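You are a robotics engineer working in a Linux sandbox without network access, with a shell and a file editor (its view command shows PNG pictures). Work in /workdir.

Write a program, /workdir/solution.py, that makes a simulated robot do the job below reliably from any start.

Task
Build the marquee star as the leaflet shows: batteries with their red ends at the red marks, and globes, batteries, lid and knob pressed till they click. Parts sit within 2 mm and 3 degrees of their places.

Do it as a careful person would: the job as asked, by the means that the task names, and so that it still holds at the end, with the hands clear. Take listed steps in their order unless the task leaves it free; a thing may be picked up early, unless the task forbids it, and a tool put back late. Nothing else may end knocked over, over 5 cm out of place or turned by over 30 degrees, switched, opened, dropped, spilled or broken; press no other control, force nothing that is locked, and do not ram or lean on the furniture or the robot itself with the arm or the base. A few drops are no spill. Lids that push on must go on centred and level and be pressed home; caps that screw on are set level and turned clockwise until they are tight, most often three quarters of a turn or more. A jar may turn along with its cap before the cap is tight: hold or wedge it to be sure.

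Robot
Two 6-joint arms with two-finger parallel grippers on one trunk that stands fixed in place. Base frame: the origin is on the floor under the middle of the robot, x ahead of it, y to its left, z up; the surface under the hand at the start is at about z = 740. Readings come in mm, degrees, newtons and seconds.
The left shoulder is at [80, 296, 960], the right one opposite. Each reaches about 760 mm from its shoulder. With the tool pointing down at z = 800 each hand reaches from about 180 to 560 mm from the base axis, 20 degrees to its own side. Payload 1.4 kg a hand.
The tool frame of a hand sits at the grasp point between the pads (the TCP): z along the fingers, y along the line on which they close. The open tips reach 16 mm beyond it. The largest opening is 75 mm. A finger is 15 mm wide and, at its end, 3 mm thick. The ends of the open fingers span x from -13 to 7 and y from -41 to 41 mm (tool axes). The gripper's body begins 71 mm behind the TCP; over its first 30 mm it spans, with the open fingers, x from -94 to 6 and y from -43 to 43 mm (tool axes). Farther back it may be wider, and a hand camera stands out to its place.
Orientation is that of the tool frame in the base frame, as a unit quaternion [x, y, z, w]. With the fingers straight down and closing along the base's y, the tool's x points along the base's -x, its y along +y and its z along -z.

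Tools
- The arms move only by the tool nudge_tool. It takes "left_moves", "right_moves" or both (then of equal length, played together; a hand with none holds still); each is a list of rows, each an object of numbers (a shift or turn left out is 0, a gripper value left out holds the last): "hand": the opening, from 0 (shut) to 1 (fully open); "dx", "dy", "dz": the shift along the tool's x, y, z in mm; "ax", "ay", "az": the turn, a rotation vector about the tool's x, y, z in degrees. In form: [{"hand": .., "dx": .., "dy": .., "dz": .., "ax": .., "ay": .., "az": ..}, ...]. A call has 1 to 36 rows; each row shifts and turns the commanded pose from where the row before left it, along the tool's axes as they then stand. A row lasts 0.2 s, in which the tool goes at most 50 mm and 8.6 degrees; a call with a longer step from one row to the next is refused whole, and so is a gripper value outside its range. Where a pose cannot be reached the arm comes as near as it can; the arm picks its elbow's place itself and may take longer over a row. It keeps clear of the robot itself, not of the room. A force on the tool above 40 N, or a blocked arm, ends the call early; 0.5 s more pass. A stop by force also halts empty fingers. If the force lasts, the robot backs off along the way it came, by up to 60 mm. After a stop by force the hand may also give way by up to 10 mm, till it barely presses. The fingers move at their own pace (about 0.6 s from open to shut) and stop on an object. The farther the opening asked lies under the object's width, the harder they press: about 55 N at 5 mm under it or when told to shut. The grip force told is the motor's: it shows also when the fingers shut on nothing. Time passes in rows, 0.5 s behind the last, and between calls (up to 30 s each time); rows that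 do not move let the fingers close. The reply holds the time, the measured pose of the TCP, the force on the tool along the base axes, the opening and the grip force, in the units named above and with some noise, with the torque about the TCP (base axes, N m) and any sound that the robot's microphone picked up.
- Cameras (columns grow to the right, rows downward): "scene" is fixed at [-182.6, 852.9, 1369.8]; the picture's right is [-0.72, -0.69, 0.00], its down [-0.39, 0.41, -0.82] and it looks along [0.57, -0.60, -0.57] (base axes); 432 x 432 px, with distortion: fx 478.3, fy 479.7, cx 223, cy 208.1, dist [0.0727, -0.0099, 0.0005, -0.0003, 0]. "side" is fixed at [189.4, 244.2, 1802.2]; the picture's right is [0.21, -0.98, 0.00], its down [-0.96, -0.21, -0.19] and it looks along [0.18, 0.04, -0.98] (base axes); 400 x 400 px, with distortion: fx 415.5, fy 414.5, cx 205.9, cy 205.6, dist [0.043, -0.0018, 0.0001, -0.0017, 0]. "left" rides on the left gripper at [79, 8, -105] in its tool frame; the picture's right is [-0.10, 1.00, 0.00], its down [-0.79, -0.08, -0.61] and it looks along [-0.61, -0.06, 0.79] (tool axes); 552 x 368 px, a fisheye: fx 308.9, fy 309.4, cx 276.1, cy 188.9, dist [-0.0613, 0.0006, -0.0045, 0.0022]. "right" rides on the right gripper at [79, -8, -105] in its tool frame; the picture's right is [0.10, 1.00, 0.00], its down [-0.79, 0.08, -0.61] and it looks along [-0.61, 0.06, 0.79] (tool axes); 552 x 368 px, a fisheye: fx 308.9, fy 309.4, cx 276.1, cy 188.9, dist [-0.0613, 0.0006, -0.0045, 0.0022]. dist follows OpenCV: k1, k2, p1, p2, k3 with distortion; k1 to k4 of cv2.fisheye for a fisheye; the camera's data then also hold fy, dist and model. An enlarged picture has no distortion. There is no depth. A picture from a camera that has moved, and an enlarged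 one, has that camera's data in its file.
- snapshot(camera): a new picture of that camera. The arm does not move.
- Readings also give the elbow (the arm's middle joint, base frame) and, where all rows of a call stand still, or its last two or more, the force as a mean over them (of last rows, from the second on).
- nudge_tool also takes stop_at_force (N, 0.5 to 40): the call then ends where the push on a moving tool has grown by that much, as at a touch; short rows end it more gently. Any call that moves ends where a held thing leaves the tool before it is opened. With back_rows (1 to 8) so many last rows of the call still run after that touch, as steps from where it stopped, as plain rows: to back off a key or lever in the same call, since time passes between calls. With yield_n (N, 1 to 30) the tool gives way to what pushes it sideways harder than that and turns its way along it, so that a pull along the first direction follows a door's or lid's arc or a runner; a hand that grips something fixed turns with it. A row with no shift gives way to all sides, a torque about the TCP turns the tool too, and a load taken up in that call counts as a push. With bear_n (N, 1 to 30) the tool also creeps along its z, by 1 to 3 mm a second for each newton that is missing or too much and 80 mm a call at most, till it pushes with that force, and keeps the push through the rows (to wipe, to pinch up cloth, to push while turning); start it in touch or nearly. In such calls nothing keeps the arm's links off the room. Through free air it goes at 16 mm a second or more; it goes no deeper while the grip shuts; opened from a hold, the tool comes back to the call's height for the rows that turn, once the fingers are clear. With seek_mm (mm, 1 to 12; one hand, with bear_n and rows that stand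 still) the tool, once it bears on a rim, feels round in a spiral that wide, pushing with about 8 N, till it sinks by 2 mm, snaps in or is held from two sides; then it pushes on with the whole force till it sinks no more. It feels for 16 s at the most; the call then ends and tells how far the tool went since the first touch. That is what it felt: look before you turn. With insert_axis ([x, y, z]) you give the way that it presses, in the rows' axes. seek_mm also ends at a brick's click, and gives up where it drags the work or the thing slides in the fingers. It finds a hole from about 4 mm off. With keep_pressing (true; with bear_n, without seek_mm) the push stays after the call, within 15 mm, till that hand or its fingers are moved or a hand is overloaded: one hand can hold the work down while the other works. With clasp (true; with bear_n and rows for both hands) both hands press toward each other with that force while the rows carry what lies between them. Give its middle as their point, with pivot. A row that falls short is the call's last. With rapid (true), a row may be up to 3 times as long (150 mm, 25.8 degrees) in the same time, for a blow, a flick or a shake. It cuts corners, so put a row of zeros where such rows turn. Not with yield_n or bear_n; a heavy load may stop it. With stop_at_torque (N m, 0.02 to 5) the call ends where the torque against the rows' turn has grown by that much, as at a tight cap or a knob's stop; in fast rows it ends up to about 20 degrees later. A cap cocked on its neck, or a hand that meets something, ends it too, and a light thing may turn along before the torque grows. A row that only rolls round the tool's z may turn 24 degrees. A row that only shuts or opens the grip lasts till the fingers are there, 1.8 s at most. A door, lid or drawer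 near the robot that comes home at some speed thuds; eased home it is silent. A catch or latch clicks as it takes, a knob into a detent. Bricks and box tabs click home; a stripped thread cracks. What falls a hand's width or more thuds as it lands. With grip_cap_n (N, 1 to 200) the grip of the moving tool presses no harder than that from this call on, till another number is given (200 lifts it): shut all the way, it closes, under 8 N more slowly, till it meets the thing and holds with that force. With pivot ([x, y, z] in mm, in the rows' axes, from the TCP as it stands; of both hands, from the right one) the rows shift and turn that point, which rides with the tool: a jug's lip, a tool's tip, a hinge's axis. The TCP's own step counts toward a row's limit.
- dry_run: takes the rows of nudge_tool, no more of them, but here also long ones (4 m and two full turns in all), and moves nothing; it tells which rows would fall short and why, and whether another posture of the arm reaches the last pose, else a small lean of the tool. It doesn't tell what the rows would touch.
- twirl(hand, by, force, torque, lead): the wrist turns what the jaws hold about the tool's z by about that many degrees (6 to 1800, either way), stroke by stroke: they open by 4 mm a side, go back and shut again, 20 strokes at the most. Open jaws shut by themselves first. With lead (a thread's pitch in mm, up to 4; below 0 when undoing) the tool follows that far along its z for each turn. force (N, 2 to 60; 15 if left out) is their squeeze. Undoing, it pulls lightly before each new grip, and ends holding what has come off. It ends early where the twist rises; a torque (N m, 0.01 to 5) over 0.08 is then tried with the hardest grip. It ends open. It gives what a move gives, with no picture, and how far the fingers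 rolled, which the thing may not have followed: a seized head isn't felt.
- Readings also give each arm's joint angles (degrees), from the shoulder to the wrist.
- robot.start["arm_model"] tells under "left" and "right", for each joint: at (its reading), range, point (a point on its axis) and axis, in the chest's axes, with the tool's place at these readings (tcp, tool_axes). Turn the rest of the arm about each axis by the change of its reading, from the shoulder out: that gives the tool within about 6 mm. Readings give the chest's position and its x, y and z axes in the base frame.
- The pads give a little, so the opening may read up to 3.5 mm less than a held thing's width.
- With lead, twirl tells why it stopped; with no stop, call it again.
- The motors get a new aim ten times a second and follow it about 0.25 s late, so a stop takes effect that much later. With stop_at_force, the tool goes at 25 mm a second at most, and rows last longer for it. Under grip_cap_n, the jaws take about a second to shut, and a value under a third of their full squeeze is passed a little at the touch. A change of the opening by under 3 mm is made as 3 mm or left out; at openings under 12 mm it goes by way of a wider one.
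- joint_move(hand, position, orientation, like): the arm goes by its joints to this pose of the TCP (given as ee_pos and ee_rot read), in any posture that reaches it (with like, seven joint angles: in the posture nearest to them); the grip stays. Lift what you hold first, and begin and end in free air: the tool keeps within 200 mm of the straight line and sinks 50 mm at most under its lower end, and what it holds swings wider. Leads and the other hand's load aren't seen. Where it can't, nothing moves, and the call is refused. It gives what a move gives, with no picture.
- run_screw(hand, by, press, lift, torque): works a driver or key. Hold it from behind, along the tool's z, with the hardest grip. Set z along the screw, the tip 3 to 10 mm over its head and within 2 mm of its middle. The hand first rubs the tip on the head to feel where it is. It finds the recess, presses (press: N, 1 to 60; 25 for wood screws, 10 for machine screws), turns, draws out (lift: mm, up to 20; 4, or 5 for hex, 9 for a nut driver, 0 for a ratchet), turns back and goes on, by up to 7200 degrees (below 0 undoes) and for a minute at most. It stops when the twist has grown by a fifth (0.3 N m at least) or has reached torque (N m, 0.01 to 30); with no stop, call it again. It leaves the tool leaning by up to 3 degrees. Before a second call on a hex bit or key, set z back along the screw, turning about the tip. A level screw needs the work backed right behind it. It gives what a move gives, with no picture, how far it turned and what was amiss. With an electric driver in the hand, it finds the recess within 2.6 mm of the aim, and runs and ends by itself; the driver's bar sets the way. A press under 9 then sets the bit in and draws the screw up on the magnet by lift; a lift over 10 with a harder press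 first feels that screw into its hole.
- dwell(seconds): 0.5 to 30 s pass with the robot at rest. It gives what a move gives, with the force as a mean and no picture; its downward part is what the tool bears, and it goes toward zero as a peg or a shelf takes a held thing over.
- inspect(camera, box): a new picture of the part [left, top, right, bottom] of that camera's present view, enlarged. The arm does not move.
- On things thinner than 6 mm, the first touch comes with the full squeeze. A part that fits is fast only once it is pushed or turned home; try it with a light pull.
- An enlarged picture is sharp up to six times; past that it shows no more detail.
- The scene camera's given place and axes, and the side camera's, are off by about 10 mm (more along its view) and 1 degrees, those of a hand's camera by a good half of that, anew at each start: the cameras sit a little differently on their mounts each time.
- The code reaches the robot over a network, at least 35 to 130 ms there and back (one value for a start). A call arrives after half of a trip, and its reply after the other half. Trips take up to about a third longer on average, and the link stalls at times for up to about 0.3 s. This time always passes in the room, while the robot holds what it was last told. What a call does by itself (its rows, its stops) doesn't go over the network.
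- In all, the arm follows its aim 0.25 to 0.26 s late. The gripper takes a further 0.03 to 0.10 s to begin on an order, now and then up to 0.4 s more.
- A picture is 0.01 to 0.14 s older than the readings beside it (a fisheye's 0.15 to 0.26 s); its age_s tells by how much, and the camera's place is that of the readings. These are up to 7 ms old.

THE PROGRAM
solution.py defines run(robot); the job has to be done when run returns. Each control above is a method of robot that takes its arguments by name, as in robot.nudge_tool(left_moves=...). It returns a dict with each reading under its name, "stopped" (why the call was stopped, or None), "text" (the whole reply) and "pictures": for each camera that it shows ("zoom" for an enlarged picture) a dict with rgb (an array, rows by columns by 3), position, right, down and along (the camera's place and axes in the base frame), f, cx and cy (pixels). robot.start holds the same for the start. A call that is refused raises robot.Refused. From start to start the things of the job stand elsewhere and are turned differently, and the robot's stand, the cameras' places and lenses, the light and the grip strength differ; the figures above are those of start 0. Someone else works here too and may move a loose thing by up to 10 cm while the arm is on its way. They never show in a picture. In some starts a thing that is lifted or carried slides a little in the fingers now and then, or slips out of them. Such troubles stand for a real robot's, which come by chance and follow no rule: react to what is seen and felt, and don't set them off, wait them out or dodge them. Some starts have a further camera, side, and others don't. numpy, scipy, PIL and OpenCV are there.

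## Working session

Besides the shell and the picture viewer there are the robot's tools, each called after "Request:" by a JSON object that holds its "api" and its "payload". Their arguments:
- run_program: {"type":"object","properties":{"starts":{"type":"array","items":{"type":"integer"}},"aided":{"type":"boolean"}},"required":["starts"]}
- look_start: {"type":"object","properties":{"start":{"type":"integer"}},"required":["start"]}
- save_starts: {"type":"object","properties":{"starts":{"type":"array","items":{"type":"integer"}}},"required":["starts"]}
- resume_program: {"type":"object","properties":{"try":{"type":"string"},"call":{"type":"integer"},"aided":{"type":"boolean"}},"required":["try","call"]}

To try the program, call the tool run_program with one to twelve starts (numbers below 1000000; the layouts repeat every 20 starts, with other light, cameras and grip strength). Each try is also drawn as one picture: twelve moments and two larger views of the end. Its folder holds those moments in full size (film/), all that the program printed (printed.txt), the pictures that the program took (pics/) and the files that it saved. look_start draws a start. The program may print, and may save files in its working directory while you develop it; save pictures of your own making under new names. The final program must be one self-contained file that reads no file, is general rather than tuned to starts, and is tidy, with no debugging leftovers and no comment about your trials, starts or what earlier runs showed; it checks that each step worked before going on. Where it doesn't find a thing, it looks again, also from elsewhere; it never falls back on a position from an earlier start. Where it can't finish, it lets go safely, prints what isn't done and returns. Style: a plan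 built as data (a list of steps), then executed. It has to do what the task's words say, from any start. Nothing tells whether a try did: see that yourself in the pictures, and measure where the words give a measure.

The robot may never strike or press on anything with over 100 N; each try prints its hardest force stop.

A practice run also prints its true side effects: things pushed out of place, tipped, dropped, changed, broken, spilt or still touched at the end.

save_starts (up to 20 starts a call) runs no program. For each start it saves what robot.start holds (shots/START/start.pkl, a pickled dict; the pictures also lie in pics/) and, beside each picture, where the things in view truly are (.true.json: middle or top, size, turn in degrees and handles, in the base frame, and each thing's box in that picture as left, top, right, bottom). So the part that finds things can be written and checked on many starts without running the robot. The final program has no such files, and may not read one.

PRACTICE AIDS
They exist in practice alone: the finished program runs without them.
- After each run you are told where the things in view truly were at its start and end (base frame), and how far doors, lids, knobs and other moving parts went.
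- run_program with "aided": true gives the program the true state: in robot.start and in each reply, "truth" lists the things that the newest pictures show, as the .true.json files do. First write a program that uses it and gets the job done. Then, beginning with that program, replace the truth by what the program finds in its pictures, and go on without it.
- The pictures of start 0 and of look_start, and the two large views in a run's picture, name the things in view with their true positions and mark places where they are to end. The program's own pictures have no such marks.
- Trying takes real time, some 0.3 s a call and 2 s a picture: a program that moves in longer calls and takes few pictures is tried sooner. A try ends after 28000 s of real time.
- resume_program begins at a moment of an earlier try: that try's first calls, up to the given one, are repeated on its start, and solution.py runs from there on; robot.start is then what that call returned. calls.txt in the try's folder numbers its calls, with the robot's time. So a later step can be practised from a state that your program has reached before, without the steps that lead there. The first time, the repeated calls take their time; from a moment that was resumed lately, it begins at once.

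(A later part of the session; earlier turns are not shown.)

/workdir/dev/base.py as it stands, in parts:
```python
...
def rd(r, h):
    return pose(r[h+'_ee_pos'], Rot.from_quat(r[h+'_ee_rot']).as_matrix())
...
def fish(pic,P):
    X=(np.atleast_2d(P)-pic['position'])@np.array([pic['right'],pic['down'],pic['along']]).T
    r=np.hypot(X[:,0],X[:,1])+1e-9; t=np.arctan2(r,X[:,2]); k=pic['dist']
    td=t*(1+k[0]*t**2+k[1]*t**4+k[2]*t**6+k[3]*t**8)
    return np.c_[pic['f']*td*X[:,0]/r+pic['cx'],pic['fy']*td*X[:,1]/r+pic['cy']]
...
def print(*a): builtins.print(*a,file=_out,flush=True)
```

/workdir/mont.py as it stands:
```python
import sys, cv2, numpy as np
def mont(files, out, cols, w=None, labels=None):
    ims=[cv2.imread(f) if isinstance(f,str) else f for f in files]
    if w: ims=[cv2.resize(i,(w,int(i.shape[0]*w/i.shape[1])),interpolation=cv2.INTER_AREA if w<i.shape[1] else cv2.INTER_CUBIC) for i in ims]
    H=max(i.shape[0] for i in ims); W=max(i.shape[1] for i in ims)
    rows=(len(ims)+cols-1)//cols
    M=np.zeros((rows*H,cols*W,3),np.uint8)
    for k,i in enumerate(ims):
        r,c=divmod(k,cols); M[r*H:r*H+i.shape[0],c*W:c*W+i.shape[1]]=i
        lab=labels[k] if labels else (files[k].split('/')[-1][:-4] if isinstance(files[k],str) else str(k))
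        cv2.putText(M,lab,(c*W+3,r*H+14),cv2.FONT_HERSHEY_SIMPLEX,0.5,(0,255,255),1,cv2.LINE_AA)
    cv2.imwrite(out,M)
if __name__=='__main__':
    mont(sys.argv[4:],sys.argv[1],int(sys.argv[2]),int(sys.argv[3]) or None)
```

```bash
cd /workdir; cat > dev/m1_geom.py <<'EOF'
import itertools

import cv2
import numpy as np
from scipy.spatial import ConvexHull
from scipy.spatial.transform import Rotation

# ----------------------------------------------------------------------------
# Poses (4 x 4 matrices, mm) and turns (degrees)
# ----------------------------------------------------------------------------

UP = np.array([0.0, 0.0, 1.0])
DOWN = np.diag([-1.0, 1.0, -1.0])


def turn(vector):
    return cv2.Rodrigues(np.radians(np.array(vector, float)))[0]


def turn_vector(R):
    return np.degrees(Rotation.from_matrix(R).as_rotvec())


def rx(angle):
    return turn([angle, 0, 0])


def ry(angle):
    return turn([0, angle, 0])


def rz(angle):
    return turn([0, 0, angle])


def pose(position=(0, 0, 0), R=np.eye(3)):
    T = np.eye(4)
    T[:3, :3], T[:3, 3] = R, position
    return T


def inv(T):
    return pose(-T[:3, :3].T @ T[:3, 3], T[:3, :3].T)


def apply(T, points):
    return np.asarray(points, float) @ T[:3, :3].T + T[:3, 3]


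def shifted(T, shift):
    return pose(T[:3, 3] + shift, T[:3, :3])


def twist(x, pivot=(0, 0, 0)):
    """The pose that turns by x[3:] about the pivot and shifts by x[:3]."""
    R = turn(x[3:6])
    return pose(x[:3] + (pivot - R @ pivot), R)


def norm(v):
    return float(np.linalg.norm(v))


def unit(v):
    return np.asarray(v, float) / (norm(v) + 1e-12)


def angle_between(a, b):
    return float(np.degrees(np.arccos(np.clip(unit(a) @ unit(b), -1, 1))))


def turn_between(A, B):
    return norm(turn_vector(A[:3, :3].T @ B[:3, :3]))


def swing(a, b):
    """The shortest turn that takes direction a to direction b."""
    return turn(unit(np.cross(a, b)) * angle_between(a, b))


def heading(v):
    return float(np.degrees(np.arctan2(v[1], v[0])))


def wrap(angle, period=360.0):
    return (angle + period / 2) % period - period / 2


def polar(radius, angle):
    return radius * np.array([np.cos(np.radians(angle)), np.sin(np.radians(angle))])


EOF
cat > dev/m2_solids.py <<'EOF'
# ----------------------------------------------------------------------------
# Convex solids, of which all things are modelled
# ----------------------------------------------------------------------------

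PAINTS = {
    'black': (10, 10, 9), 'board': (160, 153, 143), 'table': (135, 120, 85), 'felt': (48, 48, 47),
    'wood': (150, 110, 55), 'gold': (140, 88, 10), 'teal': (18, 100, 78), 'pink': (165, 58, 75),
    'red': (140, 14, 10), 'white': (180, 170, 152), 'lamp': (170, 150, 100), 'steel': (70, 65, 55),
    'hand': (14, 13, 12),
}


class Solid:
    """The convex hull of some points. Only a traced solid's outline is sought in pictures."""

    def __init__(self, points, paint, traced=True):
        self.points, self.paint, self.traced = np.array(points, float), paint, traced
        self.planes = np.unique(ConvexHull(self.points).equations.round(6), axis=0)
        self.middle = (self.points.min(0) + self.points.max(0)) / 2
        self.radius = np.linalg.norm(self.points - self.middle, axis=1).max()

    def corners(self, eye):
        return self.points

    def depths(self, eye, rays):
        """How far along each unit ray the solid begins; inf where it is missed."""
        slope = rays @ self.planes[:, :3].T
        t = -(self.planes[:, :3] @ eye + self.planes[:, 3]) / np.where(slope == 0, 1e-12, slope)
        enter = np.where(slope < 0, t, -np.inf).max(1)
        leave = np.where(slope >= 0, t, np.inf).min(1)
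        return np.where((enter < leave) & (enter > 0), enter, np.inf)

    def distances(self, points):
        """A lower bound of each point's distance, negative inside."""
        return (points @ self.planes[:, :3].T + self.planes[:, 3]).max(1)


class Ball:
    def __init__(self, radius, paint):
        self.middle, self.radius, self.paint, self.traced = np.zeros(3), radius, paint, True

    def corners(self, eye):
        share = self.radius / norm(eye)
        rim = np.c_[polar(self.radius * np.sqrt(max(1 - share ** 2, 0)), np.arange(0, 360, 3.0)).T,
                    np.full(120, self.radius * share)]
        return rim @ swing(UP, eye + 1e-9).T

    def depths(self, eye, rays):
        along = -rays @ eye
        square = along ** 2 - eye @ eye + self.radius ** 2
        return np.where((square > 0) & (along > 0), along - np.sqrt(np.abs(square)), np.inf)

    def distances(self, points):
        return np.linalg.norm(points, axis=1) - self.radius


def prism(outline, bottom, top, paint, traced=True):
    return Solid([(x, y, z) for x, y in outline for z in (bottom, top)], paint, traced)


def block(xs, ys, zs, paint, traced=True):
    return Solid(list(itertools.product(xs, ys, zs)), paint, traced)


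def lathe(profile, paint, place=np.eye(4), traced=True):
    """A round solid about z from (radius, height) pairs."""
    rings = [(*polar(r, a), z) for r, z in profile for a in np.arange(0, 360, 9.0)]
    return Solid(apply(place, rings), paint, traced)


def star(tip, notch, bottom, top, paint, traced=True):
    return [prism([(0, 0), polar(notch, a - 36), polar(tip, a), polar(notch, a + 36)], bottom, top, paint, traced)
            for a in STAR_POINTS]


STAR_POINTS = (90, 162, 234, 306, 18)


EOF
cat > dev/m3_vision.py <<'EOF'
# ----------------------------------------------------------------------------
# Pictures: the outlines of the models are fitted to the edges in them
# ----------------------------------------------------------------------------

class View:
    """A picture with its lens. Points are given in the camera's frame (right, down, along)."""

    def __init__(self, picture):
        self.rgb = np.asarray(picture['rgb'])
        self.image = self.rgb.astype(np.float32)
        self.size = np.array(self.rgb.shape[1::-1])
        self.focal = np.array([picture['f'], picture.get('fy', picture['f'])])
        self.centre = np.array([picture['cx'], picture['cy']])
        self.fisheye = picture.get('model') == 'fisheye'
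        self.bend = picture.get('dist', np.zeros(4))
        self.read = pose(picture['position'], np.array([picture[k] for k in ('right', 'down', 'along')]).T)
        self.read[:3, :3] = Rotation.from_matrix(self.read[:3, :3]).as_matrix()

    def stretch(self, angle):
        return angle * (1 + sum(k * angle ** (2 * i + 2) for i, k in enumerate(self.bend[:4])))

    def project(self, points):
        points = np.asarray(points, float)
        if self.fisheye:
            off = np.hypot(points[..., :1], points[..., 1:2]) + 1e-9
            flat = points[..., :2] / off * self.stretch(np.minimum(np.arctan2(off, points[..., 2:]), 1.3))
        else:
            flat = points[..., :2] / np.maximum(points[..., 2:], 1e-3)
        return flat * self.focal + self.centre

    def rays(self, pixels):
        flat = (np.asarray(pixels, float) - self.centre) / self.focal
        off = np.hypot(flat[..., :1], flat[..., 1:]) + 1e-9
        table = np.linspace(0, 1.3, 300)
        angle = np.interp(off, self.stretch(table), table) if self.fisheye else np.arctan(off)
        return np.concatenate([flat / off * np.sin(angle), np.cos(angle)], -1)

    def holds(self, pixels, margin=0.0):
        inside = ((pixels >= margin) & (pixels <= self.size - 1 - margin)).all(-1)
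        return inside & (np.linalg.norm((pixels - self.centre) / self.focal, axis=-1) < 0.93 if self.fisheye else True)

    def colours(self, pixels):
        grid = pixels.astype(np.float32)
        return cv2.remap(self.image, grid[..., 0], grid[..., 1], cv2.INTER_LINEAR, borderMode=cv2.BORDER_REPLICATE)


def cast(bodies, rays):
    """For each ray, the number of the first solid met among all bodies' solids, or -1."""
    nearest, first, number = np.full(len(rays), np.inf), np.full(len(rays), -1), 0
    for solids, place in bodies:
        eye, local = inv(place)[:3, 3], rays @ place[:3, :3]
        for solid in solids:
            to = solid.middle - eye
            near = np.flatnonzero((local @ to) ** 2 >= to @ to - solid.radius ** 2)
            if len(near):
                depth = solid.depths(eye, local[near])
                closer = depth < nearest[near]
                nearest[near[closer]], first[near[closer]] = depth[closer], number
            number += 1
    return first


def trace(view, solid, place, spacing):
    """Points along a solid's outline (its own frame), their pixels and the outward normals there."""
    corners = solid.corners(inv(place)[:3, 3])
    seen = apply(place, corners)
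    if seen[:, 2].min() < 3:
        return np.zeros((0, 3)), np.zeros((0, 2)), np.zeros((0, 2))
    flat = seen[:, :2] / seen[:, 2:] * view.focal[0]
    ring = cv2.convexHull(flat.astype(np.float32), returnPoints=False)[:, 0]
    after = np.roll(ring, -1)
    lengths = np.linalg.norm(flat[after] - flat[ring], axis=1) + 1e-9
    ends = np.cumsum(lengths)
    count = int(np.clip(ends[-1] / spacing, 8, 600))
    at = (np.arange(count) + 0.5) * ends[-1] / count
    side = np.searchsorted(ends, at)
    a, b = ring[side], after[side]
    share = 1 - (ends[side] - at) / lengths[side]
    share = share * seen[a, 2] / (share * seen[a, 2] + (1 - share) * seen[b, 2])
    points = corners[a] + share[:, None] * (corners[b] - corners[a])
    pixels = view.project(apply(place, points))
    tangent = view.project(apply(place, points + 1e-3 * (corners[b] - corners[a]))) - pixels
    normals = np.c_[tangent[:, 1], -tangent[:, 0]] / (np.linalg.norm(tangent, axis=1)[:, None] + 1e-15)
    keep = view.holds(pixels, 3)
    return points[keep], pixels[keep], normals[keep]


def tone(colours):
    return np.log(np.asarray(colours, np.float32) + 12)


class Outline:
    """The visible edges of a model, each with the colour step that is expected across it."""

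    def __init__(self, view, solids, place, others=(), backdrop='table', spacing=5.0):
        traced = [(i, *trace(view, s, place, spacing)) for i, s in enumerate(solids) if s.traced]
        owner = np.concatenate([np.full(len(t[1]), t[0]) for t in traced])
        points, pixels, normals = (np.concatenate([t[k] for t in traced]) for k in (1, 2, 3))
        bodies = [(solids, place), *others]
        paints = np.array([s.paint for body, _ in bodies for s in body] + [backdrop])
        probes = pixels + np.array([-2.2, -0.3, 0.3, 2.2])[:, None, None] * normals
        deep, inner, outer, far = cast(bodies, view.rays(probes.reshape(-1, 2))).reshape(4, -1)
        tones = tone([PAINTS[p] for p in paints])
        step = tones[inner] - tones[outer]
        strength = np.linalg.norm(step, axis=1)
        keep = ((inner == owner) & (paints[deep] == paints[inner]) & (paints[far] == paints[outer])
                & (strength > 0.25))
        self.view, self.owner = view, owner[keep]
        self.points, self.pixels, self.normals = points[keep], pixels[keep], normals[keep]
        self.strength = strength[keep]
        self.step = step[keep] / self.strength[:, None]

    def __len__(self):
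        return len(self.points)

    def profiles(self, reach):
        """Colours across each edge, and how well each offset looks like the expected step (0 to 1)."""
        offsets = np.arange(-reach - 4, reach + 5.0)
        across = self.pixels[:, None] + offsets[:, None] * self.normals[:, None]
        along = (self.normals[:, ::-1] * [1, -1])[:, None]
        colours = sum(self.view.colours(across + k * along) for k in (-1.5, 0, 1.5)) / 3
        tones = tone(colours)
        step = (tones[:, 1:-7] + tones[:, 2:-6] + tones[:, 3:-5] - tones[:, 5:-3] - tones[:, 6:-2] - tones[:, 7:-1]) / 3
        agree = np.einsum('nlc,nc->nl', step, self.step)
        likeness = np.clip(agree / (np.linalg.norm(step, axis=2) + 1e-6), 0, 1) ** 3
        strength = np.maximum(agree, 0) * likeness / self.strength[:, None]
        return colours, strength / (strength + 0.35) * self.view.holds(across[:, 4:-4], 1)

    def find(self, reach):
        """The offset of the best edge along each normal, to a fraction of a pixel, and its quality."""
        colours, score = self.profiles(reach)
        offsets, rows = np.arange(-reach, reach + 1.0), np.arange(len(self))
        peaks = (score >= np.roll(score, 1, 1)) & (score >= np.roll(score, -1, 1))
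        best = np.argmax(score * peaks * np.exp(-0.5 * (offsets / (0.8 * reach)) ** 2), axis=1)
        near = colours[rows[:, None], best[:, None] + np.arange(1, 8)] ** EDGE_GAMMA
        rise = np.einsum('nlc,nc->nl', np.diff(near, axis=1), near[:, -2] - near[:, 1])
        rise = np.maximum(rise - 0.15 * rise.max(1, keepdims=True), 1e-9)
        return offsets[best] + rise @ np.arange(-2.5, 3) / rise.sum(1), score[rows, best]

    def best_shift(self, reach):
        """The shift of the whole outline, within reach pixels, that meets the most edges."""
        pace = max(1, reach // 24)
        score = self.profiles(int(1.5 * reach) + 1)[1]
        score = cv2.dilate(score.astype(np.float32), np.ones((1, 2 * max(pace, reach // 12) + 1)))
        grid = np.arange(-reach, reach + 1, pace)
        shifts = np.stack(np.meshgrid(grid, grid), -1).reshape(-1, 2)
        columns = np.rint(self.normals @ shifts.T).astype(int) + score.shape[1] // 2
        total = np.take_along_axis(score, columns, 1).mean(0) * (1 - 0.1 * (shifts ** 2).sum(1) / reach ** 2)
        return shifts[np.argmax(total)]


EDGE_GAMMA = 1.0


class Fit:
    """A model's pose in the camera's frame, found from a guess with spreads (mm, degrees; the model's axes).

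    share is the part of its expected edges that the picture bears out, spread what doubt is left.
    """

    def __init__(self, view, solids, guess, spread, others=(), backdrop='table', reach=4.0, pivot=None):
        self.place, self.share, self.count, self.spread = guess, 0.0, 0, np.array(spread, float)
        outline = Outline(view, solids, guess, others, backdrop)
        if len(outline) < 12:
            return
        pivot = outline.points.mean(0) if pivot is None else np.array(pivot, float)
        middle = apply(guess, outline.points.mean(0))
        scale = view.focal[0] / middle[2]
        prior, x = np.diag(1 / np.array(spread, float) ** 2), np.zeros(6)
        reach = int(np.clip(reach * scale, 3, 160))
        if reach > 8:
            aim = view.rays(view.project(middle) + outline.best_shift(reach)) * norm(middle)
            x[:3] = guess[:3, :3].T @ (aim - middle)
            reach = max(6, reach // 3)
        for reach in (reach, max(4, reach // 2), max(4, reach // 4), 3):
            outline = Outline(view, solids, guess @ twist(x, pivot), others, backdrop)
            if len(outline) < 12:
                return
            offsets, quality = outline.find(reach)
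            targets = outline.pixels + offsets[:, None] * outline.normals
            worth = np.clip((quality - 0.15) / 0.4, 0, 1) * min(1.0, 60 / len(outline))

            def misses(x):
                pixels = view.project(apply(guess @ twist(x, pivot), outline.points))
                return ((pixels - targets) * outline.normals).sum(1)

            slopes = np.array([(misses(x + e) - misses(x - e)) / 0.02 for e in 0.01 * np.eye(6)]).T
            for width in reach * np.array([0.6, 0.4, 0.25, 0.2]):
                miss = misses(x)
                weight = worth / (1 + (miss / width) ** 2) ** 2 / (0.3 + 0.08 * reach) ** 2
                stiffness = slopes.T @ (weight[:, None] * slopes) + prior
                x = x - np.linalg.solve(stiffness, slopes.T @ (weight * miss) + prior @ x)
        self.place, self.count, self.outline = guess @ twist(x, pivot), len(outline), outline
        self.miss, self.targets = misses(x), targets
        self.good = (np.abs(self.miss) < max(1.3, 0.25 * scale)) & (quality > 0.2)
        self.share = float(self.good.mean())
        self.pivot, self.covariance = pivot, np.linalg.inv(stiffness)
        self.spread = np.sqrt(np.diag(self.covariance))


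EOF
cat > dev/shapes0.py <<'EOF'
G=dict(oR=108.3,orr=57.5,pz=4.0,pR=99.5,pr=53.5,padz=10.0,sR=54.0,sr=5.75,sz1=18.5,sr2=3.8,sz2=21.6,lr=2.6,lz=21.8,
       px0=-55.7,px1=64.0,py0=-160.0,bx=-14.0,by=-127.0,bw=35.0,bh=28.0,bz=16.0,fz=6.0,iw=25.8,ih=26.0,pitch=18.0,dz=13.0,
       m0=-7.0,m1=6.2,mh=5.4,plx=0.0,pll=3.6,plw=0.8,mix=-30.6,kx=46.4,ky=-127.0,kr=8.0,kz=10.0)
def board_solids(g):
    s=star(g['oR'],g['orr'],0,g['pz'],'board')+star(g['pR'],g['pr'],g['pz'],g['padz'],'board')
    s.append(prism([(g['px0'],-70),(g['px1'],-70),(g['px1'],g['py0']+5),(g['px1']-1.5,g['py0']+1.5),(g['px1']-5,g['py0']),(g['px0']+5,g['py0']),(g['px0']+1.5,g['py0']+1.5),(g['px0'],g['py0']+5)],0,g['pz'],'board'))
    s.append(block((-50,50),(-71,-40),(0,g['pz']),'board'))
    for a in STAR_POINTS:
        at=pose([*polar(g['sR'],a),0])
        s.append(lathe([(g['sr'],g['padz']),(g['sr'],g['sz1']),(g['sr2'],g['sz2'])],'black',at))
        s.append(lathe([(g['lr'],g['sz2']-1),(g['lr'],g['lz'])],'lamp',at))
    bx,by=g['bx'],g['by']
    X=(bx-g['bw'],bx+g['bw']);Y=(by-g['bh'],by+g['bh'])
    s.append(block(X,Y,(g['pz'],g['fz']),'black'))
    for k in(-1,1):
        s.append(block((bx+k*g['iw'],bx+k*g['bw']),Y,(g['pz'],g['bz']),'black'))
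        s.append(block(X,(by+k*g['ih'],by+k*g['bh']),(g['pz'],g['bz']),'black'))
        s.append(block(X,(by+k*g['pitch']/2-1,by+k*g['pitch']/2+1),(g['pz'],g['dz']),'black',False))
    for k in(-1,0,1):
        y=by+k*g['pitch']
        s.append(block((g['m0'],g['m1']),(y-g['mh'],y+g['mh']),(g['fz']-.5,g['fz']+.05),'red'))
        s.append(block((g['plx']-g['pll'],g['plx']+g['pll']),(y-g['plw'],y+g['plw']),(g['fz']-.5,g['fz']+.1),'white'))
        s.append(block((g['plx']-g['plw'],g['plx']+g['plw']),(y-g['pll'],y+g['pll']),(g['fz']-.5,g['fz']+.1),'white'))
        s.append(block((g['mix']-3,g['mix']+3),(y-g['plw'],y+g['plw']),(g['fz']-.5,g['fz']+.1),'white'))
    at=pose([g['kx'],g['ky'],0])
    s.append(lathe([(g['kr'],g['pz']),(g['kr'],g['kz'])],'black',at))
    s.append(lathe([(3,g['kz']),(3,20),(2,22)],'black',at,False))
    return s
def finger(side,width,grow=0.0):
    w=width/2
    def P(L): return [(x,side*(w+y),z) for x,y,z in L]
    a=P([(x,y,z) for x,z,t in[(6.5+grow,16+grow,3),(-7-grow,16+grow,3),(6.5+grow,-4,7),(-25-grow,-4,7)] for y in(-grow,t+grow)])
    b=P([(x,y,z) for x,z,t in[(6.5+grow,-4,7),(-25-grow,-4,7),(6.5+grow,-30,16),(-53-grow,-30,16)] for y in(-grow,t+grow)])
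    c=P([(x,y,z) for x,z,t in[(6.5+grow,-30,16),(-53-grow,-30,16),(6.5+grow,-65,25),(-94,-44,25),(-94,-65,25)] for y in(-grow,t+grow)])
    return [Solid(v,'hand',False) for v in(a,b,c)]
def hand_solids(width,grow=0.0): return finger(1,width,grow)+finger(-1,width,grow)+[block((-94,8),(-45,45),(-100,-50),'hand',False)]
EOF
cat > off.py <<'EOF'
import json,glob,pickle,os,time
exec(open('dev/base.py').read().split('import builtins')[0])
for f in ('m1_geom','m2_solids','m3_vision','shapes0'): exec(open(f'dev/{f}.py').read())
from mont import mont
def loadpic(f):
    d=json.load(open(f[:-4]+'.json')); d={k:(np.array(v) if isinstance(v,list) else v) for k,v in d.items()}
    d['rgb']=cv2.imread(f)[:,:,::-1].copy(); return d
def gam(im,g=0.5): return (255*(im/255.)**g).astype(np.uint8)
def lastrun(): return sorted(glob.glob('runs/*'))[-1]
def draw(view,fits,s=1.5,g=0.6):
    im=cv2.resize(gam(view.rgb,g)[:,:,::-1],None,fx=s,fy=s,interpolation=cv2.INTER_CUBIC)
    for f in fits:
        if isinstance(f,Outline):
            for u in f.pixels: cv2.circle(im,tuple(np.int32((u+.5)*s*8-4)),8,(255,255,0),-1,cv2.LINE_AA,3)
        elif f.count:
            for u,g in zip(view.project(apply(f.place,f.outline.points)),f.good): cv2.circle(im,tuple(np.int32((u+.5)*s*8-4)),8,(0,255,0) if g else (0,0,255),-1,cv2.LINE_AA,3)
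    return im
def runpics(d):
    log,st=pickle.load(open(d+'/log.pkl','rb'))
    fs=[f for f in sorted(glob.glob(d+'/pics/*.png')) if not os.path.basename(f).startswith('000_')]
    out=[]; last=st
    for name,kw,r,cmd in log:
        if 'left_ee_pos' in r: last=r
        if name in('inspect','snapshot'): out.append(dict(file=fs[len(out)],cam=kw['camera'],last=last,cmd=cmd))
    return out,st
EOF
cat > t.py <<'EOF'
from off import *
S=board_solids(G); ims=[]
for d in ['runs/006_start3']:
    pics,st=runpics(d); t={t['name']:t for t in st['truth']}['star backboard']
    B=pose(t['centre'],rz(t['yaw']))@pose([0,25.85,-11])
    for p in pics[::4]:
        v=View(loadpic(p['file'])); C=inv(v.read); h=p['cam']; t0=time.time()
        oth=[(hand_solids(75,1),C@rd(p['last'],h))]
        f=Fit(v,S,C@B,[10,10,10,4,4,4],oth,reach=25); f=Fit(v,S,f.place,[10,10,10,4,4,4],oth,reach=2)
        print(p['file'],f.share,f.count,f.spread,time.time()-t0)
        ims.append(draw(v,[f,Outline(v,S,C@B,oth)],1))
mont(ims,'v/a.png',4)
EOF
python3 t.py
```

```text
runs/006_start3/pics/003_zoom.png 0.8986486486486487 148 [0.26 0.31 0.99 0.64 0.94 0.23] 0.08867216110229492
runs/006_start3/pics/012_zoom.png 0.7867435158501441 347 [0.29 0.33 0.46 0.15 0.17 0.1 ] 0.15984320640563965
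runs/006_start3/pics/021_zoom.png 0.6217616580310881 386 [0.35 0.44 0.47 0.13 0.17 0.12] 0.16825056076049805
runs/006_start3/pics/028_zoom.png 0.7132616487455197 279 [0.42 0.26 0.8  0.21 0.3  0.13] 0.13999247550964355
runs/006_start3/pics/037_zoom.png 0.9087048832271762 471 [0.09 0.09 0.38 0.23 0.28 0.07] 0.13813138008117676
runs/006_start3/pics/043_zoom.png 0.8366336633663366 202 [0.18 0.18 0.61 0.39 0.48 0.15] 0.11468839645385742
runs/006_start3/pics/054_zoom.png 0.18854415274463007 419 [0.37 0.41 1.   0.43 0.73 0.24] 0.13339781761169434
runs/006_start3/pics/063_zoom.png 0.14195583596214512 317 [1.18 1.54 1.78 0.53 0.47 0.28] 0.13184309005737305
runs/006_start3/pics/070_right.png 0.8629283489096573 321 [0.24 0.15 0.37 0.26 0.26 0.16] 0.13813209533691406
runs/006_start3/pics/079_zoom.png 0.912621359223301 103 [0.51 0.25 0.83 0.49 0.58 0.27] 0.12183475494384766
runs/006_start3/pics/085_right.png 0.9090909090909091 154 [0.54 0.32 0.89 0.48 0.39 0.27] 0.12536859512329102
```

View /workdir/v/a.png

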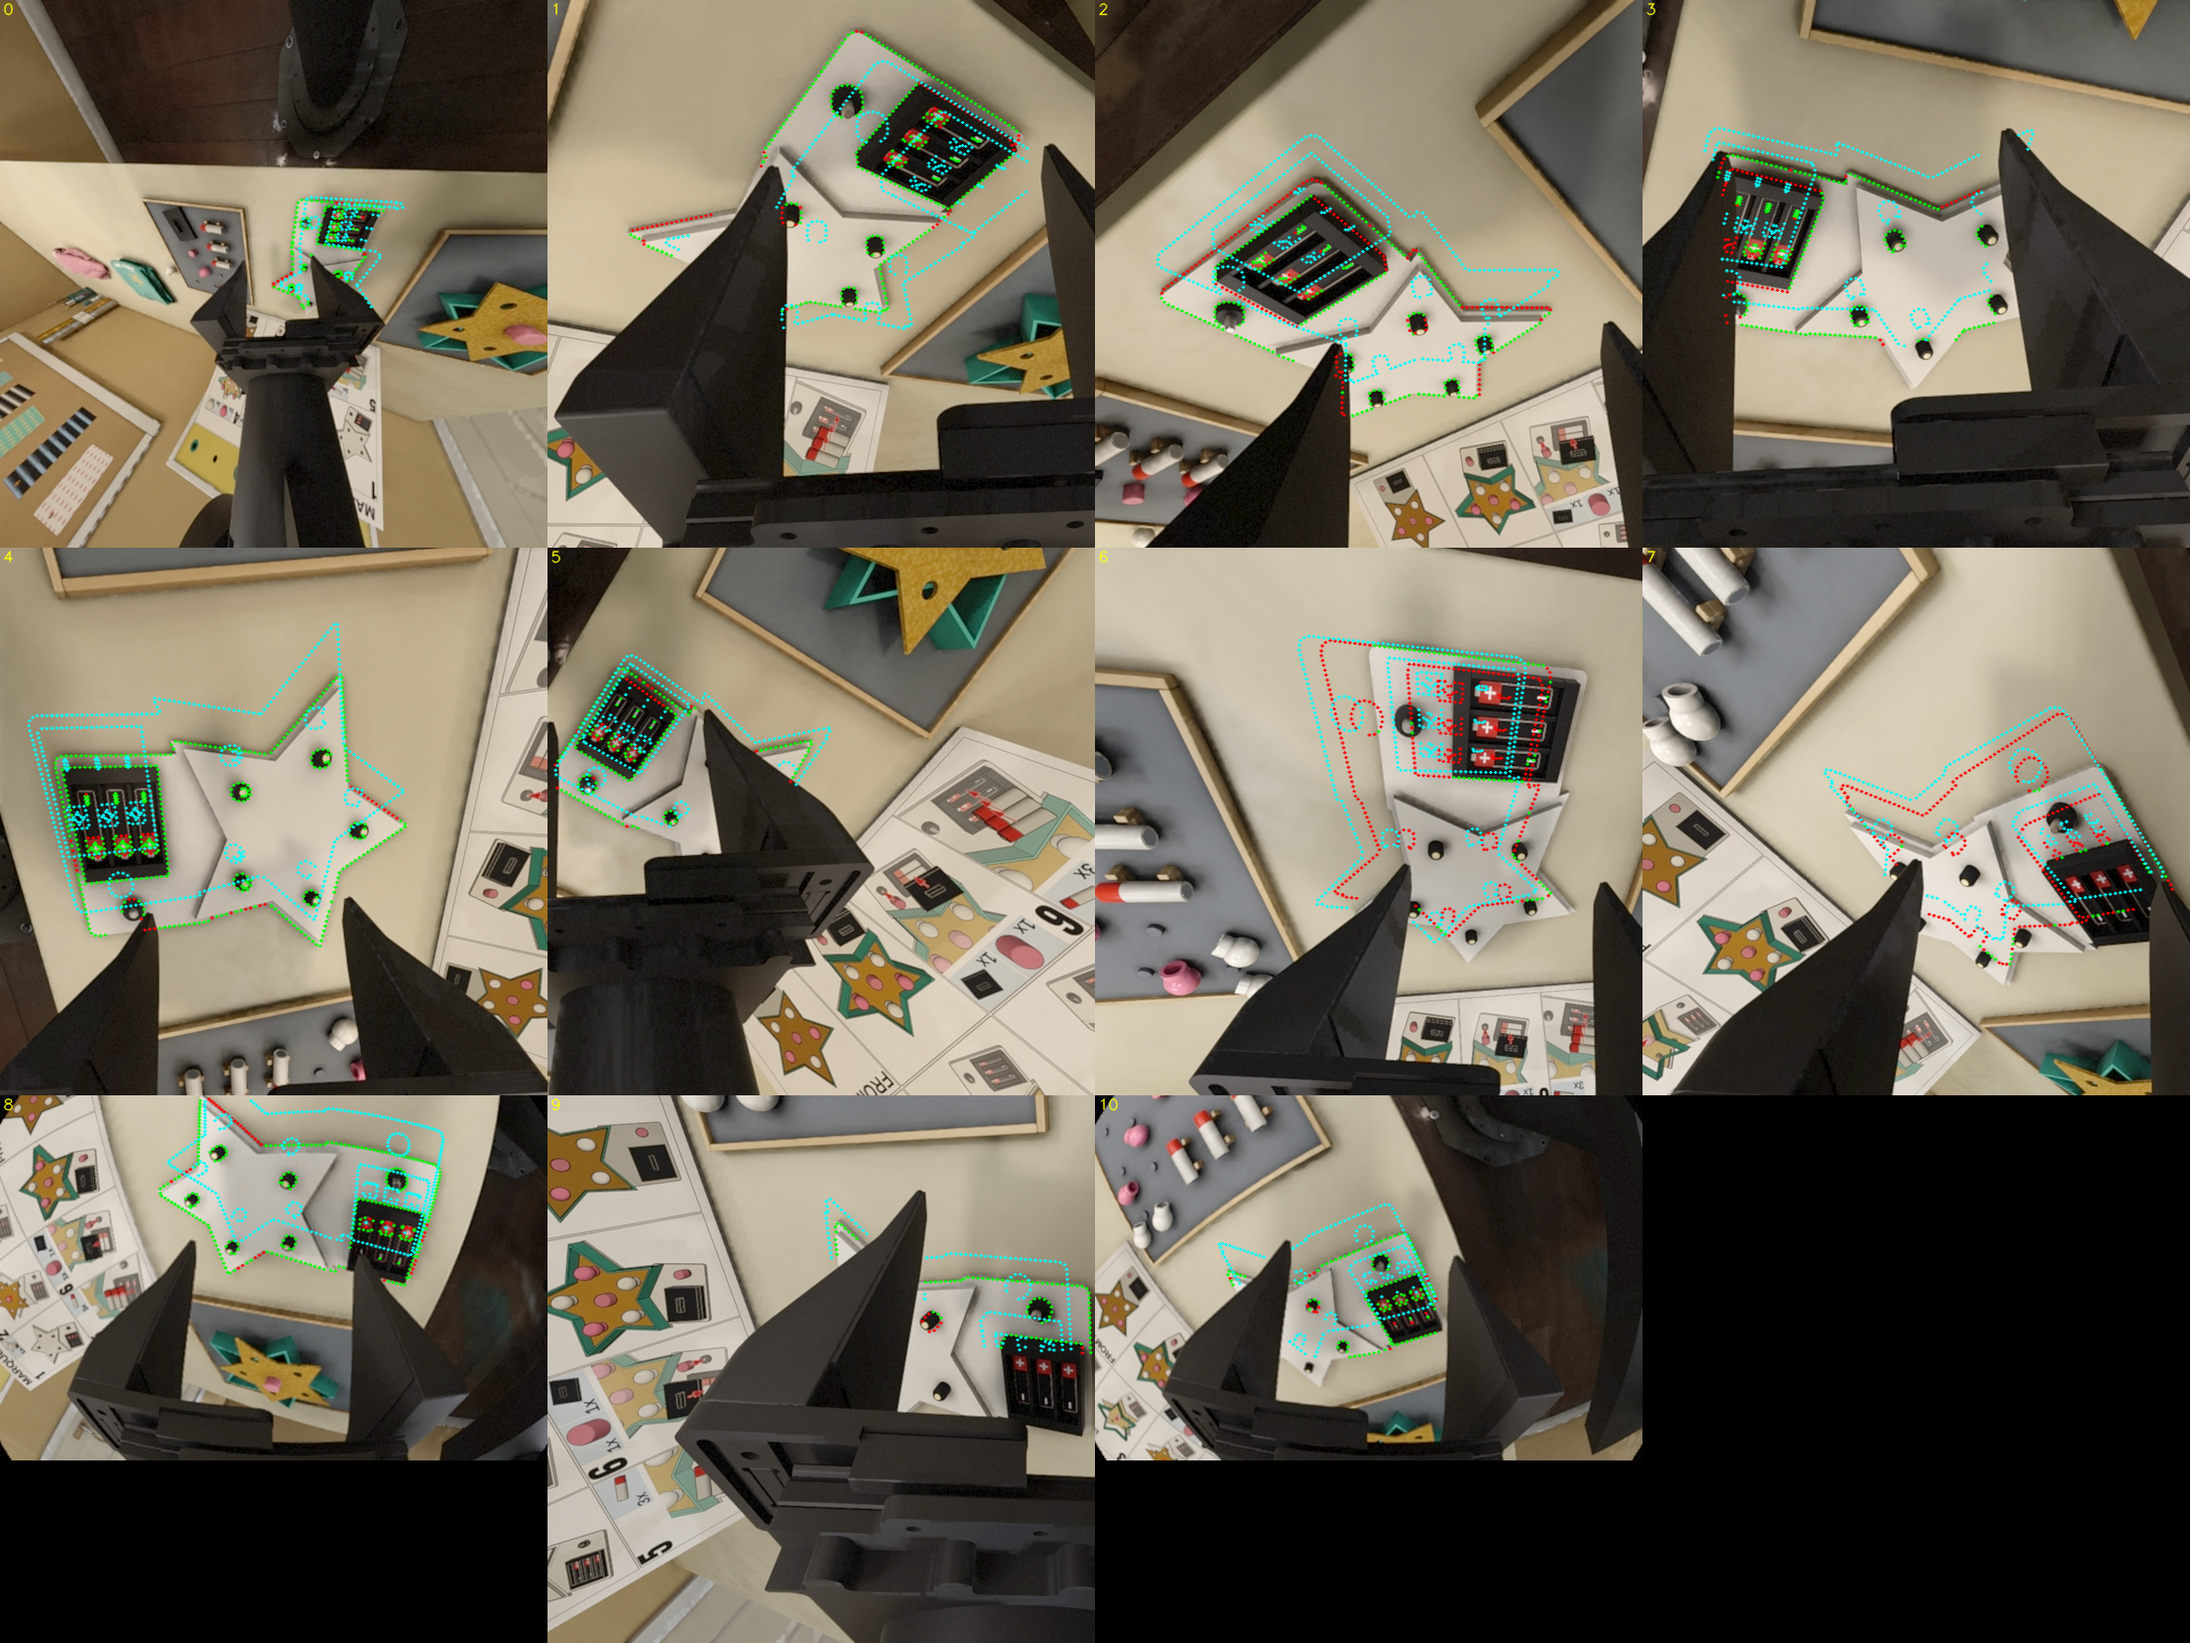

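```bash
cd /workdir; cat >> off.py <<'EOF'
def bary(solid,pts):
    """for each point: vertex pair and share"""
    V=solid.points; out=[]
    I,J=np.triu_indices(len(V),1); D=V[J]-V[I]; L=(D*D).sum(1)+1e-12
    for p in pts:
        s=np.clip(((p-V[I])*D).sum(1)/L,0,1); e=np.linalg.norm(V[I]+s[:,None]*D-p,axis=1)+1e-9*L
        k=np.argmin(e); out.append((I[k],J[k],s[k]))
    return np.array(out)
def shapefit(items,make,g,free,soft=1.0):
    """items: list of (view, fit); one Gauss-Newton step on the shape with the poses eliminated"""
    S0=make(g); dS={k:make(dict(g,**{k:g[k]+0.01})) for k in free}
    H=np.eye(len(free))/soft**2*1.0; b=np.zeros(len(free)); rs=[]
    for v,f in items:
        o=f.outline; m=f.good; P=o.points[m]; own=o.owner[m]; n=o.normals[m]; tg=f.targets[m]
        res=lambda T,Q:((v.project(apply(T,Q))-tg)*n).sum(1)
        r=res(f.place,P); Jp=np.array([(res(f.place@twist(e,f.pivot),P)-r)/0.01 for e in 0.01*np.eye(6)]).T
        dP={k:np.zeros_like(P) for k in free}
        for i in np.unique(own):
            idx=np.flatnonzero(own==i)
            if isinstance(S0[i],Ball):
                for k in free: dP[k][idx]=P[idx]*(dS[k][i].radius/S0[i].radius-1)
                continue
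            B=bary(S0[i],P[idx]); a=B[:,0].astype(int); c=B[:,1].astype(int); s=B[:,2:]
            for k in free:
                d=dS[k][i].points-S0[i].points; dP[k][idx]=d[a]*(1-s)+d[c]*s
        Js=np.array([(res(f.place,P+dP[k])-r)/0.01 for k in free]).T
        w=1/(1+(r/0.7)**2)/0.4**2/4
        A=Jp.T@(w[:,None]*Jp)+np.eye(6)*1e-3; Cx=Jp.T@(w[:,None]*Js)
        H+=Js.T@(w[:,None]*Js)-Cx.T@np.linalg.solve(A,Cx); b+=Js.T@(w*r)-Cx.T@np.linalg.solve(A,Jp.T@(w*r)); rs.append(r)
    d=-np.linalg.solve(H,b); sd=np.sqrt(np.diag(np.linalg.inv(H))); rs=np.concatenate(rs)
    return dict(g,**{k:g[k]+x for k,x in zip(free,d)}),dict(zip(free,sd)),rs
EOF
cat > t.py <<'EOF'
from off import *
S=board_solids(G); items=[]
rng=np.random.default_rng(0)
for d in ['runs/006_start3','runs/006_start19','runs/006_start11','runs/004_start0']:
    pics,st=runpics(d)
    t={t['name']:t for t in st['truth']}['star backboard'] if 'truth' in st else dict(centre=[445,291,751],yaw=-96)
    B=pose(t['centre'],rz(t['yaw']))@pose([0,25.85,-11]); corr={'left':np.eye(4),'right':np.eye(4)}
    if d.endswith('t0'): pics=[pics[i] for i in (0,2,4,5,6)]
    for p in pics:
        v=View(loadpic(p['file'])); C=inv(v.read); h=p['cam']
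        oth=[(hand_solids(75,1),C@rd(p['last'],h))]; best=None
        for k in range(12):
            g=C@corr[h]@B@(twist(rng.normal(size=6)*[15,15,6,2,2,4],np.array([0,-60,0])) if k else np.eye(4))
            f=Fit(v,S,g,[10,10,10,4,4,4],oth,reach=25); f=Fit(v,S,f.place,[10,10,10,4,4,4],oth,reach=3)
            if best is None or f.share>best.share: best=f
            if best.share>0.6: break
        if best.share>0.45: corr[h]=v.read@best.place@inv(B); items.append(dict(p,run=d,view=v,fit=best,oth=oth,B=B))
        else: print('fail',p['file'],best.share)
free=[k for k in G if k not in('oR',)]
g=dict(G)
for it in range(6):
    g,sd,rs=shapefit([(i['view'],i['fit']) for i in items],board_solids,g,free); S=board_solids(g)
    for i in items: i['fit']=Fit(i['view'],S,i['fit'].place,[10,10,10,4,4,4],i['oth'],reach=2)
    print(rs.std(),np.mean([i['fit'].share for i in items]))
print({k:(round(g[k],2),round(sd[k],2)) for k in free})
pickle.dump(({k:float(x) for k,x in g.items()},[{k:(x.place,x.share,x.spread) if k=='fit' else (x.read if k=='view' else x) for k,x in i.items() if k!='oth'} for i in items]),open('cal1.pkl','wb'))
mont([draw(i['view'],[i['fit']],1.5) for i in (items[5],items[30],items[-3],items[-4])],'v/a.png',2)
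EOF
time python3 t.py | sed 's/np.float64//g'
```

```text
fail runs/006_start3/pics/092_zoom.png 0.20093457943925233
0.49001879652667263 0.8517842473079905
0.40845700575671684 0.9029267245638569
0.3576949388505053 0.9320569918279408
0.269464708705339 0.9325283821266138
0.25529848754074763 0.9328641119326352
0.2550440543027424 0.9323743246671364
{'orr': ((57.4), (0.03)), 'pz': ((0.06), (0.03)), 'pR': ((99.72), (0.09)), 'pr': ((52.88), (0.05)), 'padz': ((6.39), (0.03)), 'sR': ((53.93), (0.02)), 'sr': ((5.82), (0.01)), 'sz1': ((14.79), (0.07)), 'sr2': ((4.68), (0.16)), 'sz2': ((16.79), (0.21)), 'lr': ((2.26), (0.02)), 'lz': ((19.17), (0.06)), 'px0': ((-55.93), (0.03)), 'px1': ((63.97), (0.03)), 'py0': ((-159.79), (0.06)), 'bx': ((-14.0), (0.02)), 'by': ((-126.85), (0.05)), 'bw': ((34.86), (0.02)), 'bh': ((28.36), (0.01)), 'bz': ((10.96), (0.03)), 'fz': ((2.65), (0.03)), 'iw': ((25.95), (0.07)), 'ih': ((25.49), (0.03)), 'pitch': ((18.0), (0.01)), 'dz': ((13.0), (1.0)), 'm0': ((-6.06), (0.02)), 'm1': ((6.19), (0.03)), 'mh': ((5.21), (0.01)), 'plx': ((0.08), (0.02)), 'pll': ((3.11), (0.02)), 'plw': ((0.61), (0.01)), 'mix': ((-30.39), (0.05)), 'kx': ((45.85), (0.03)), 'ky': ((-126.79), (0.05)), 'kr': ((7.88), (0.01)), 'kz': ((6.21), (0.06))}
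real	1m45.325s
user	2m5.825s
sys	0m0.685s
```

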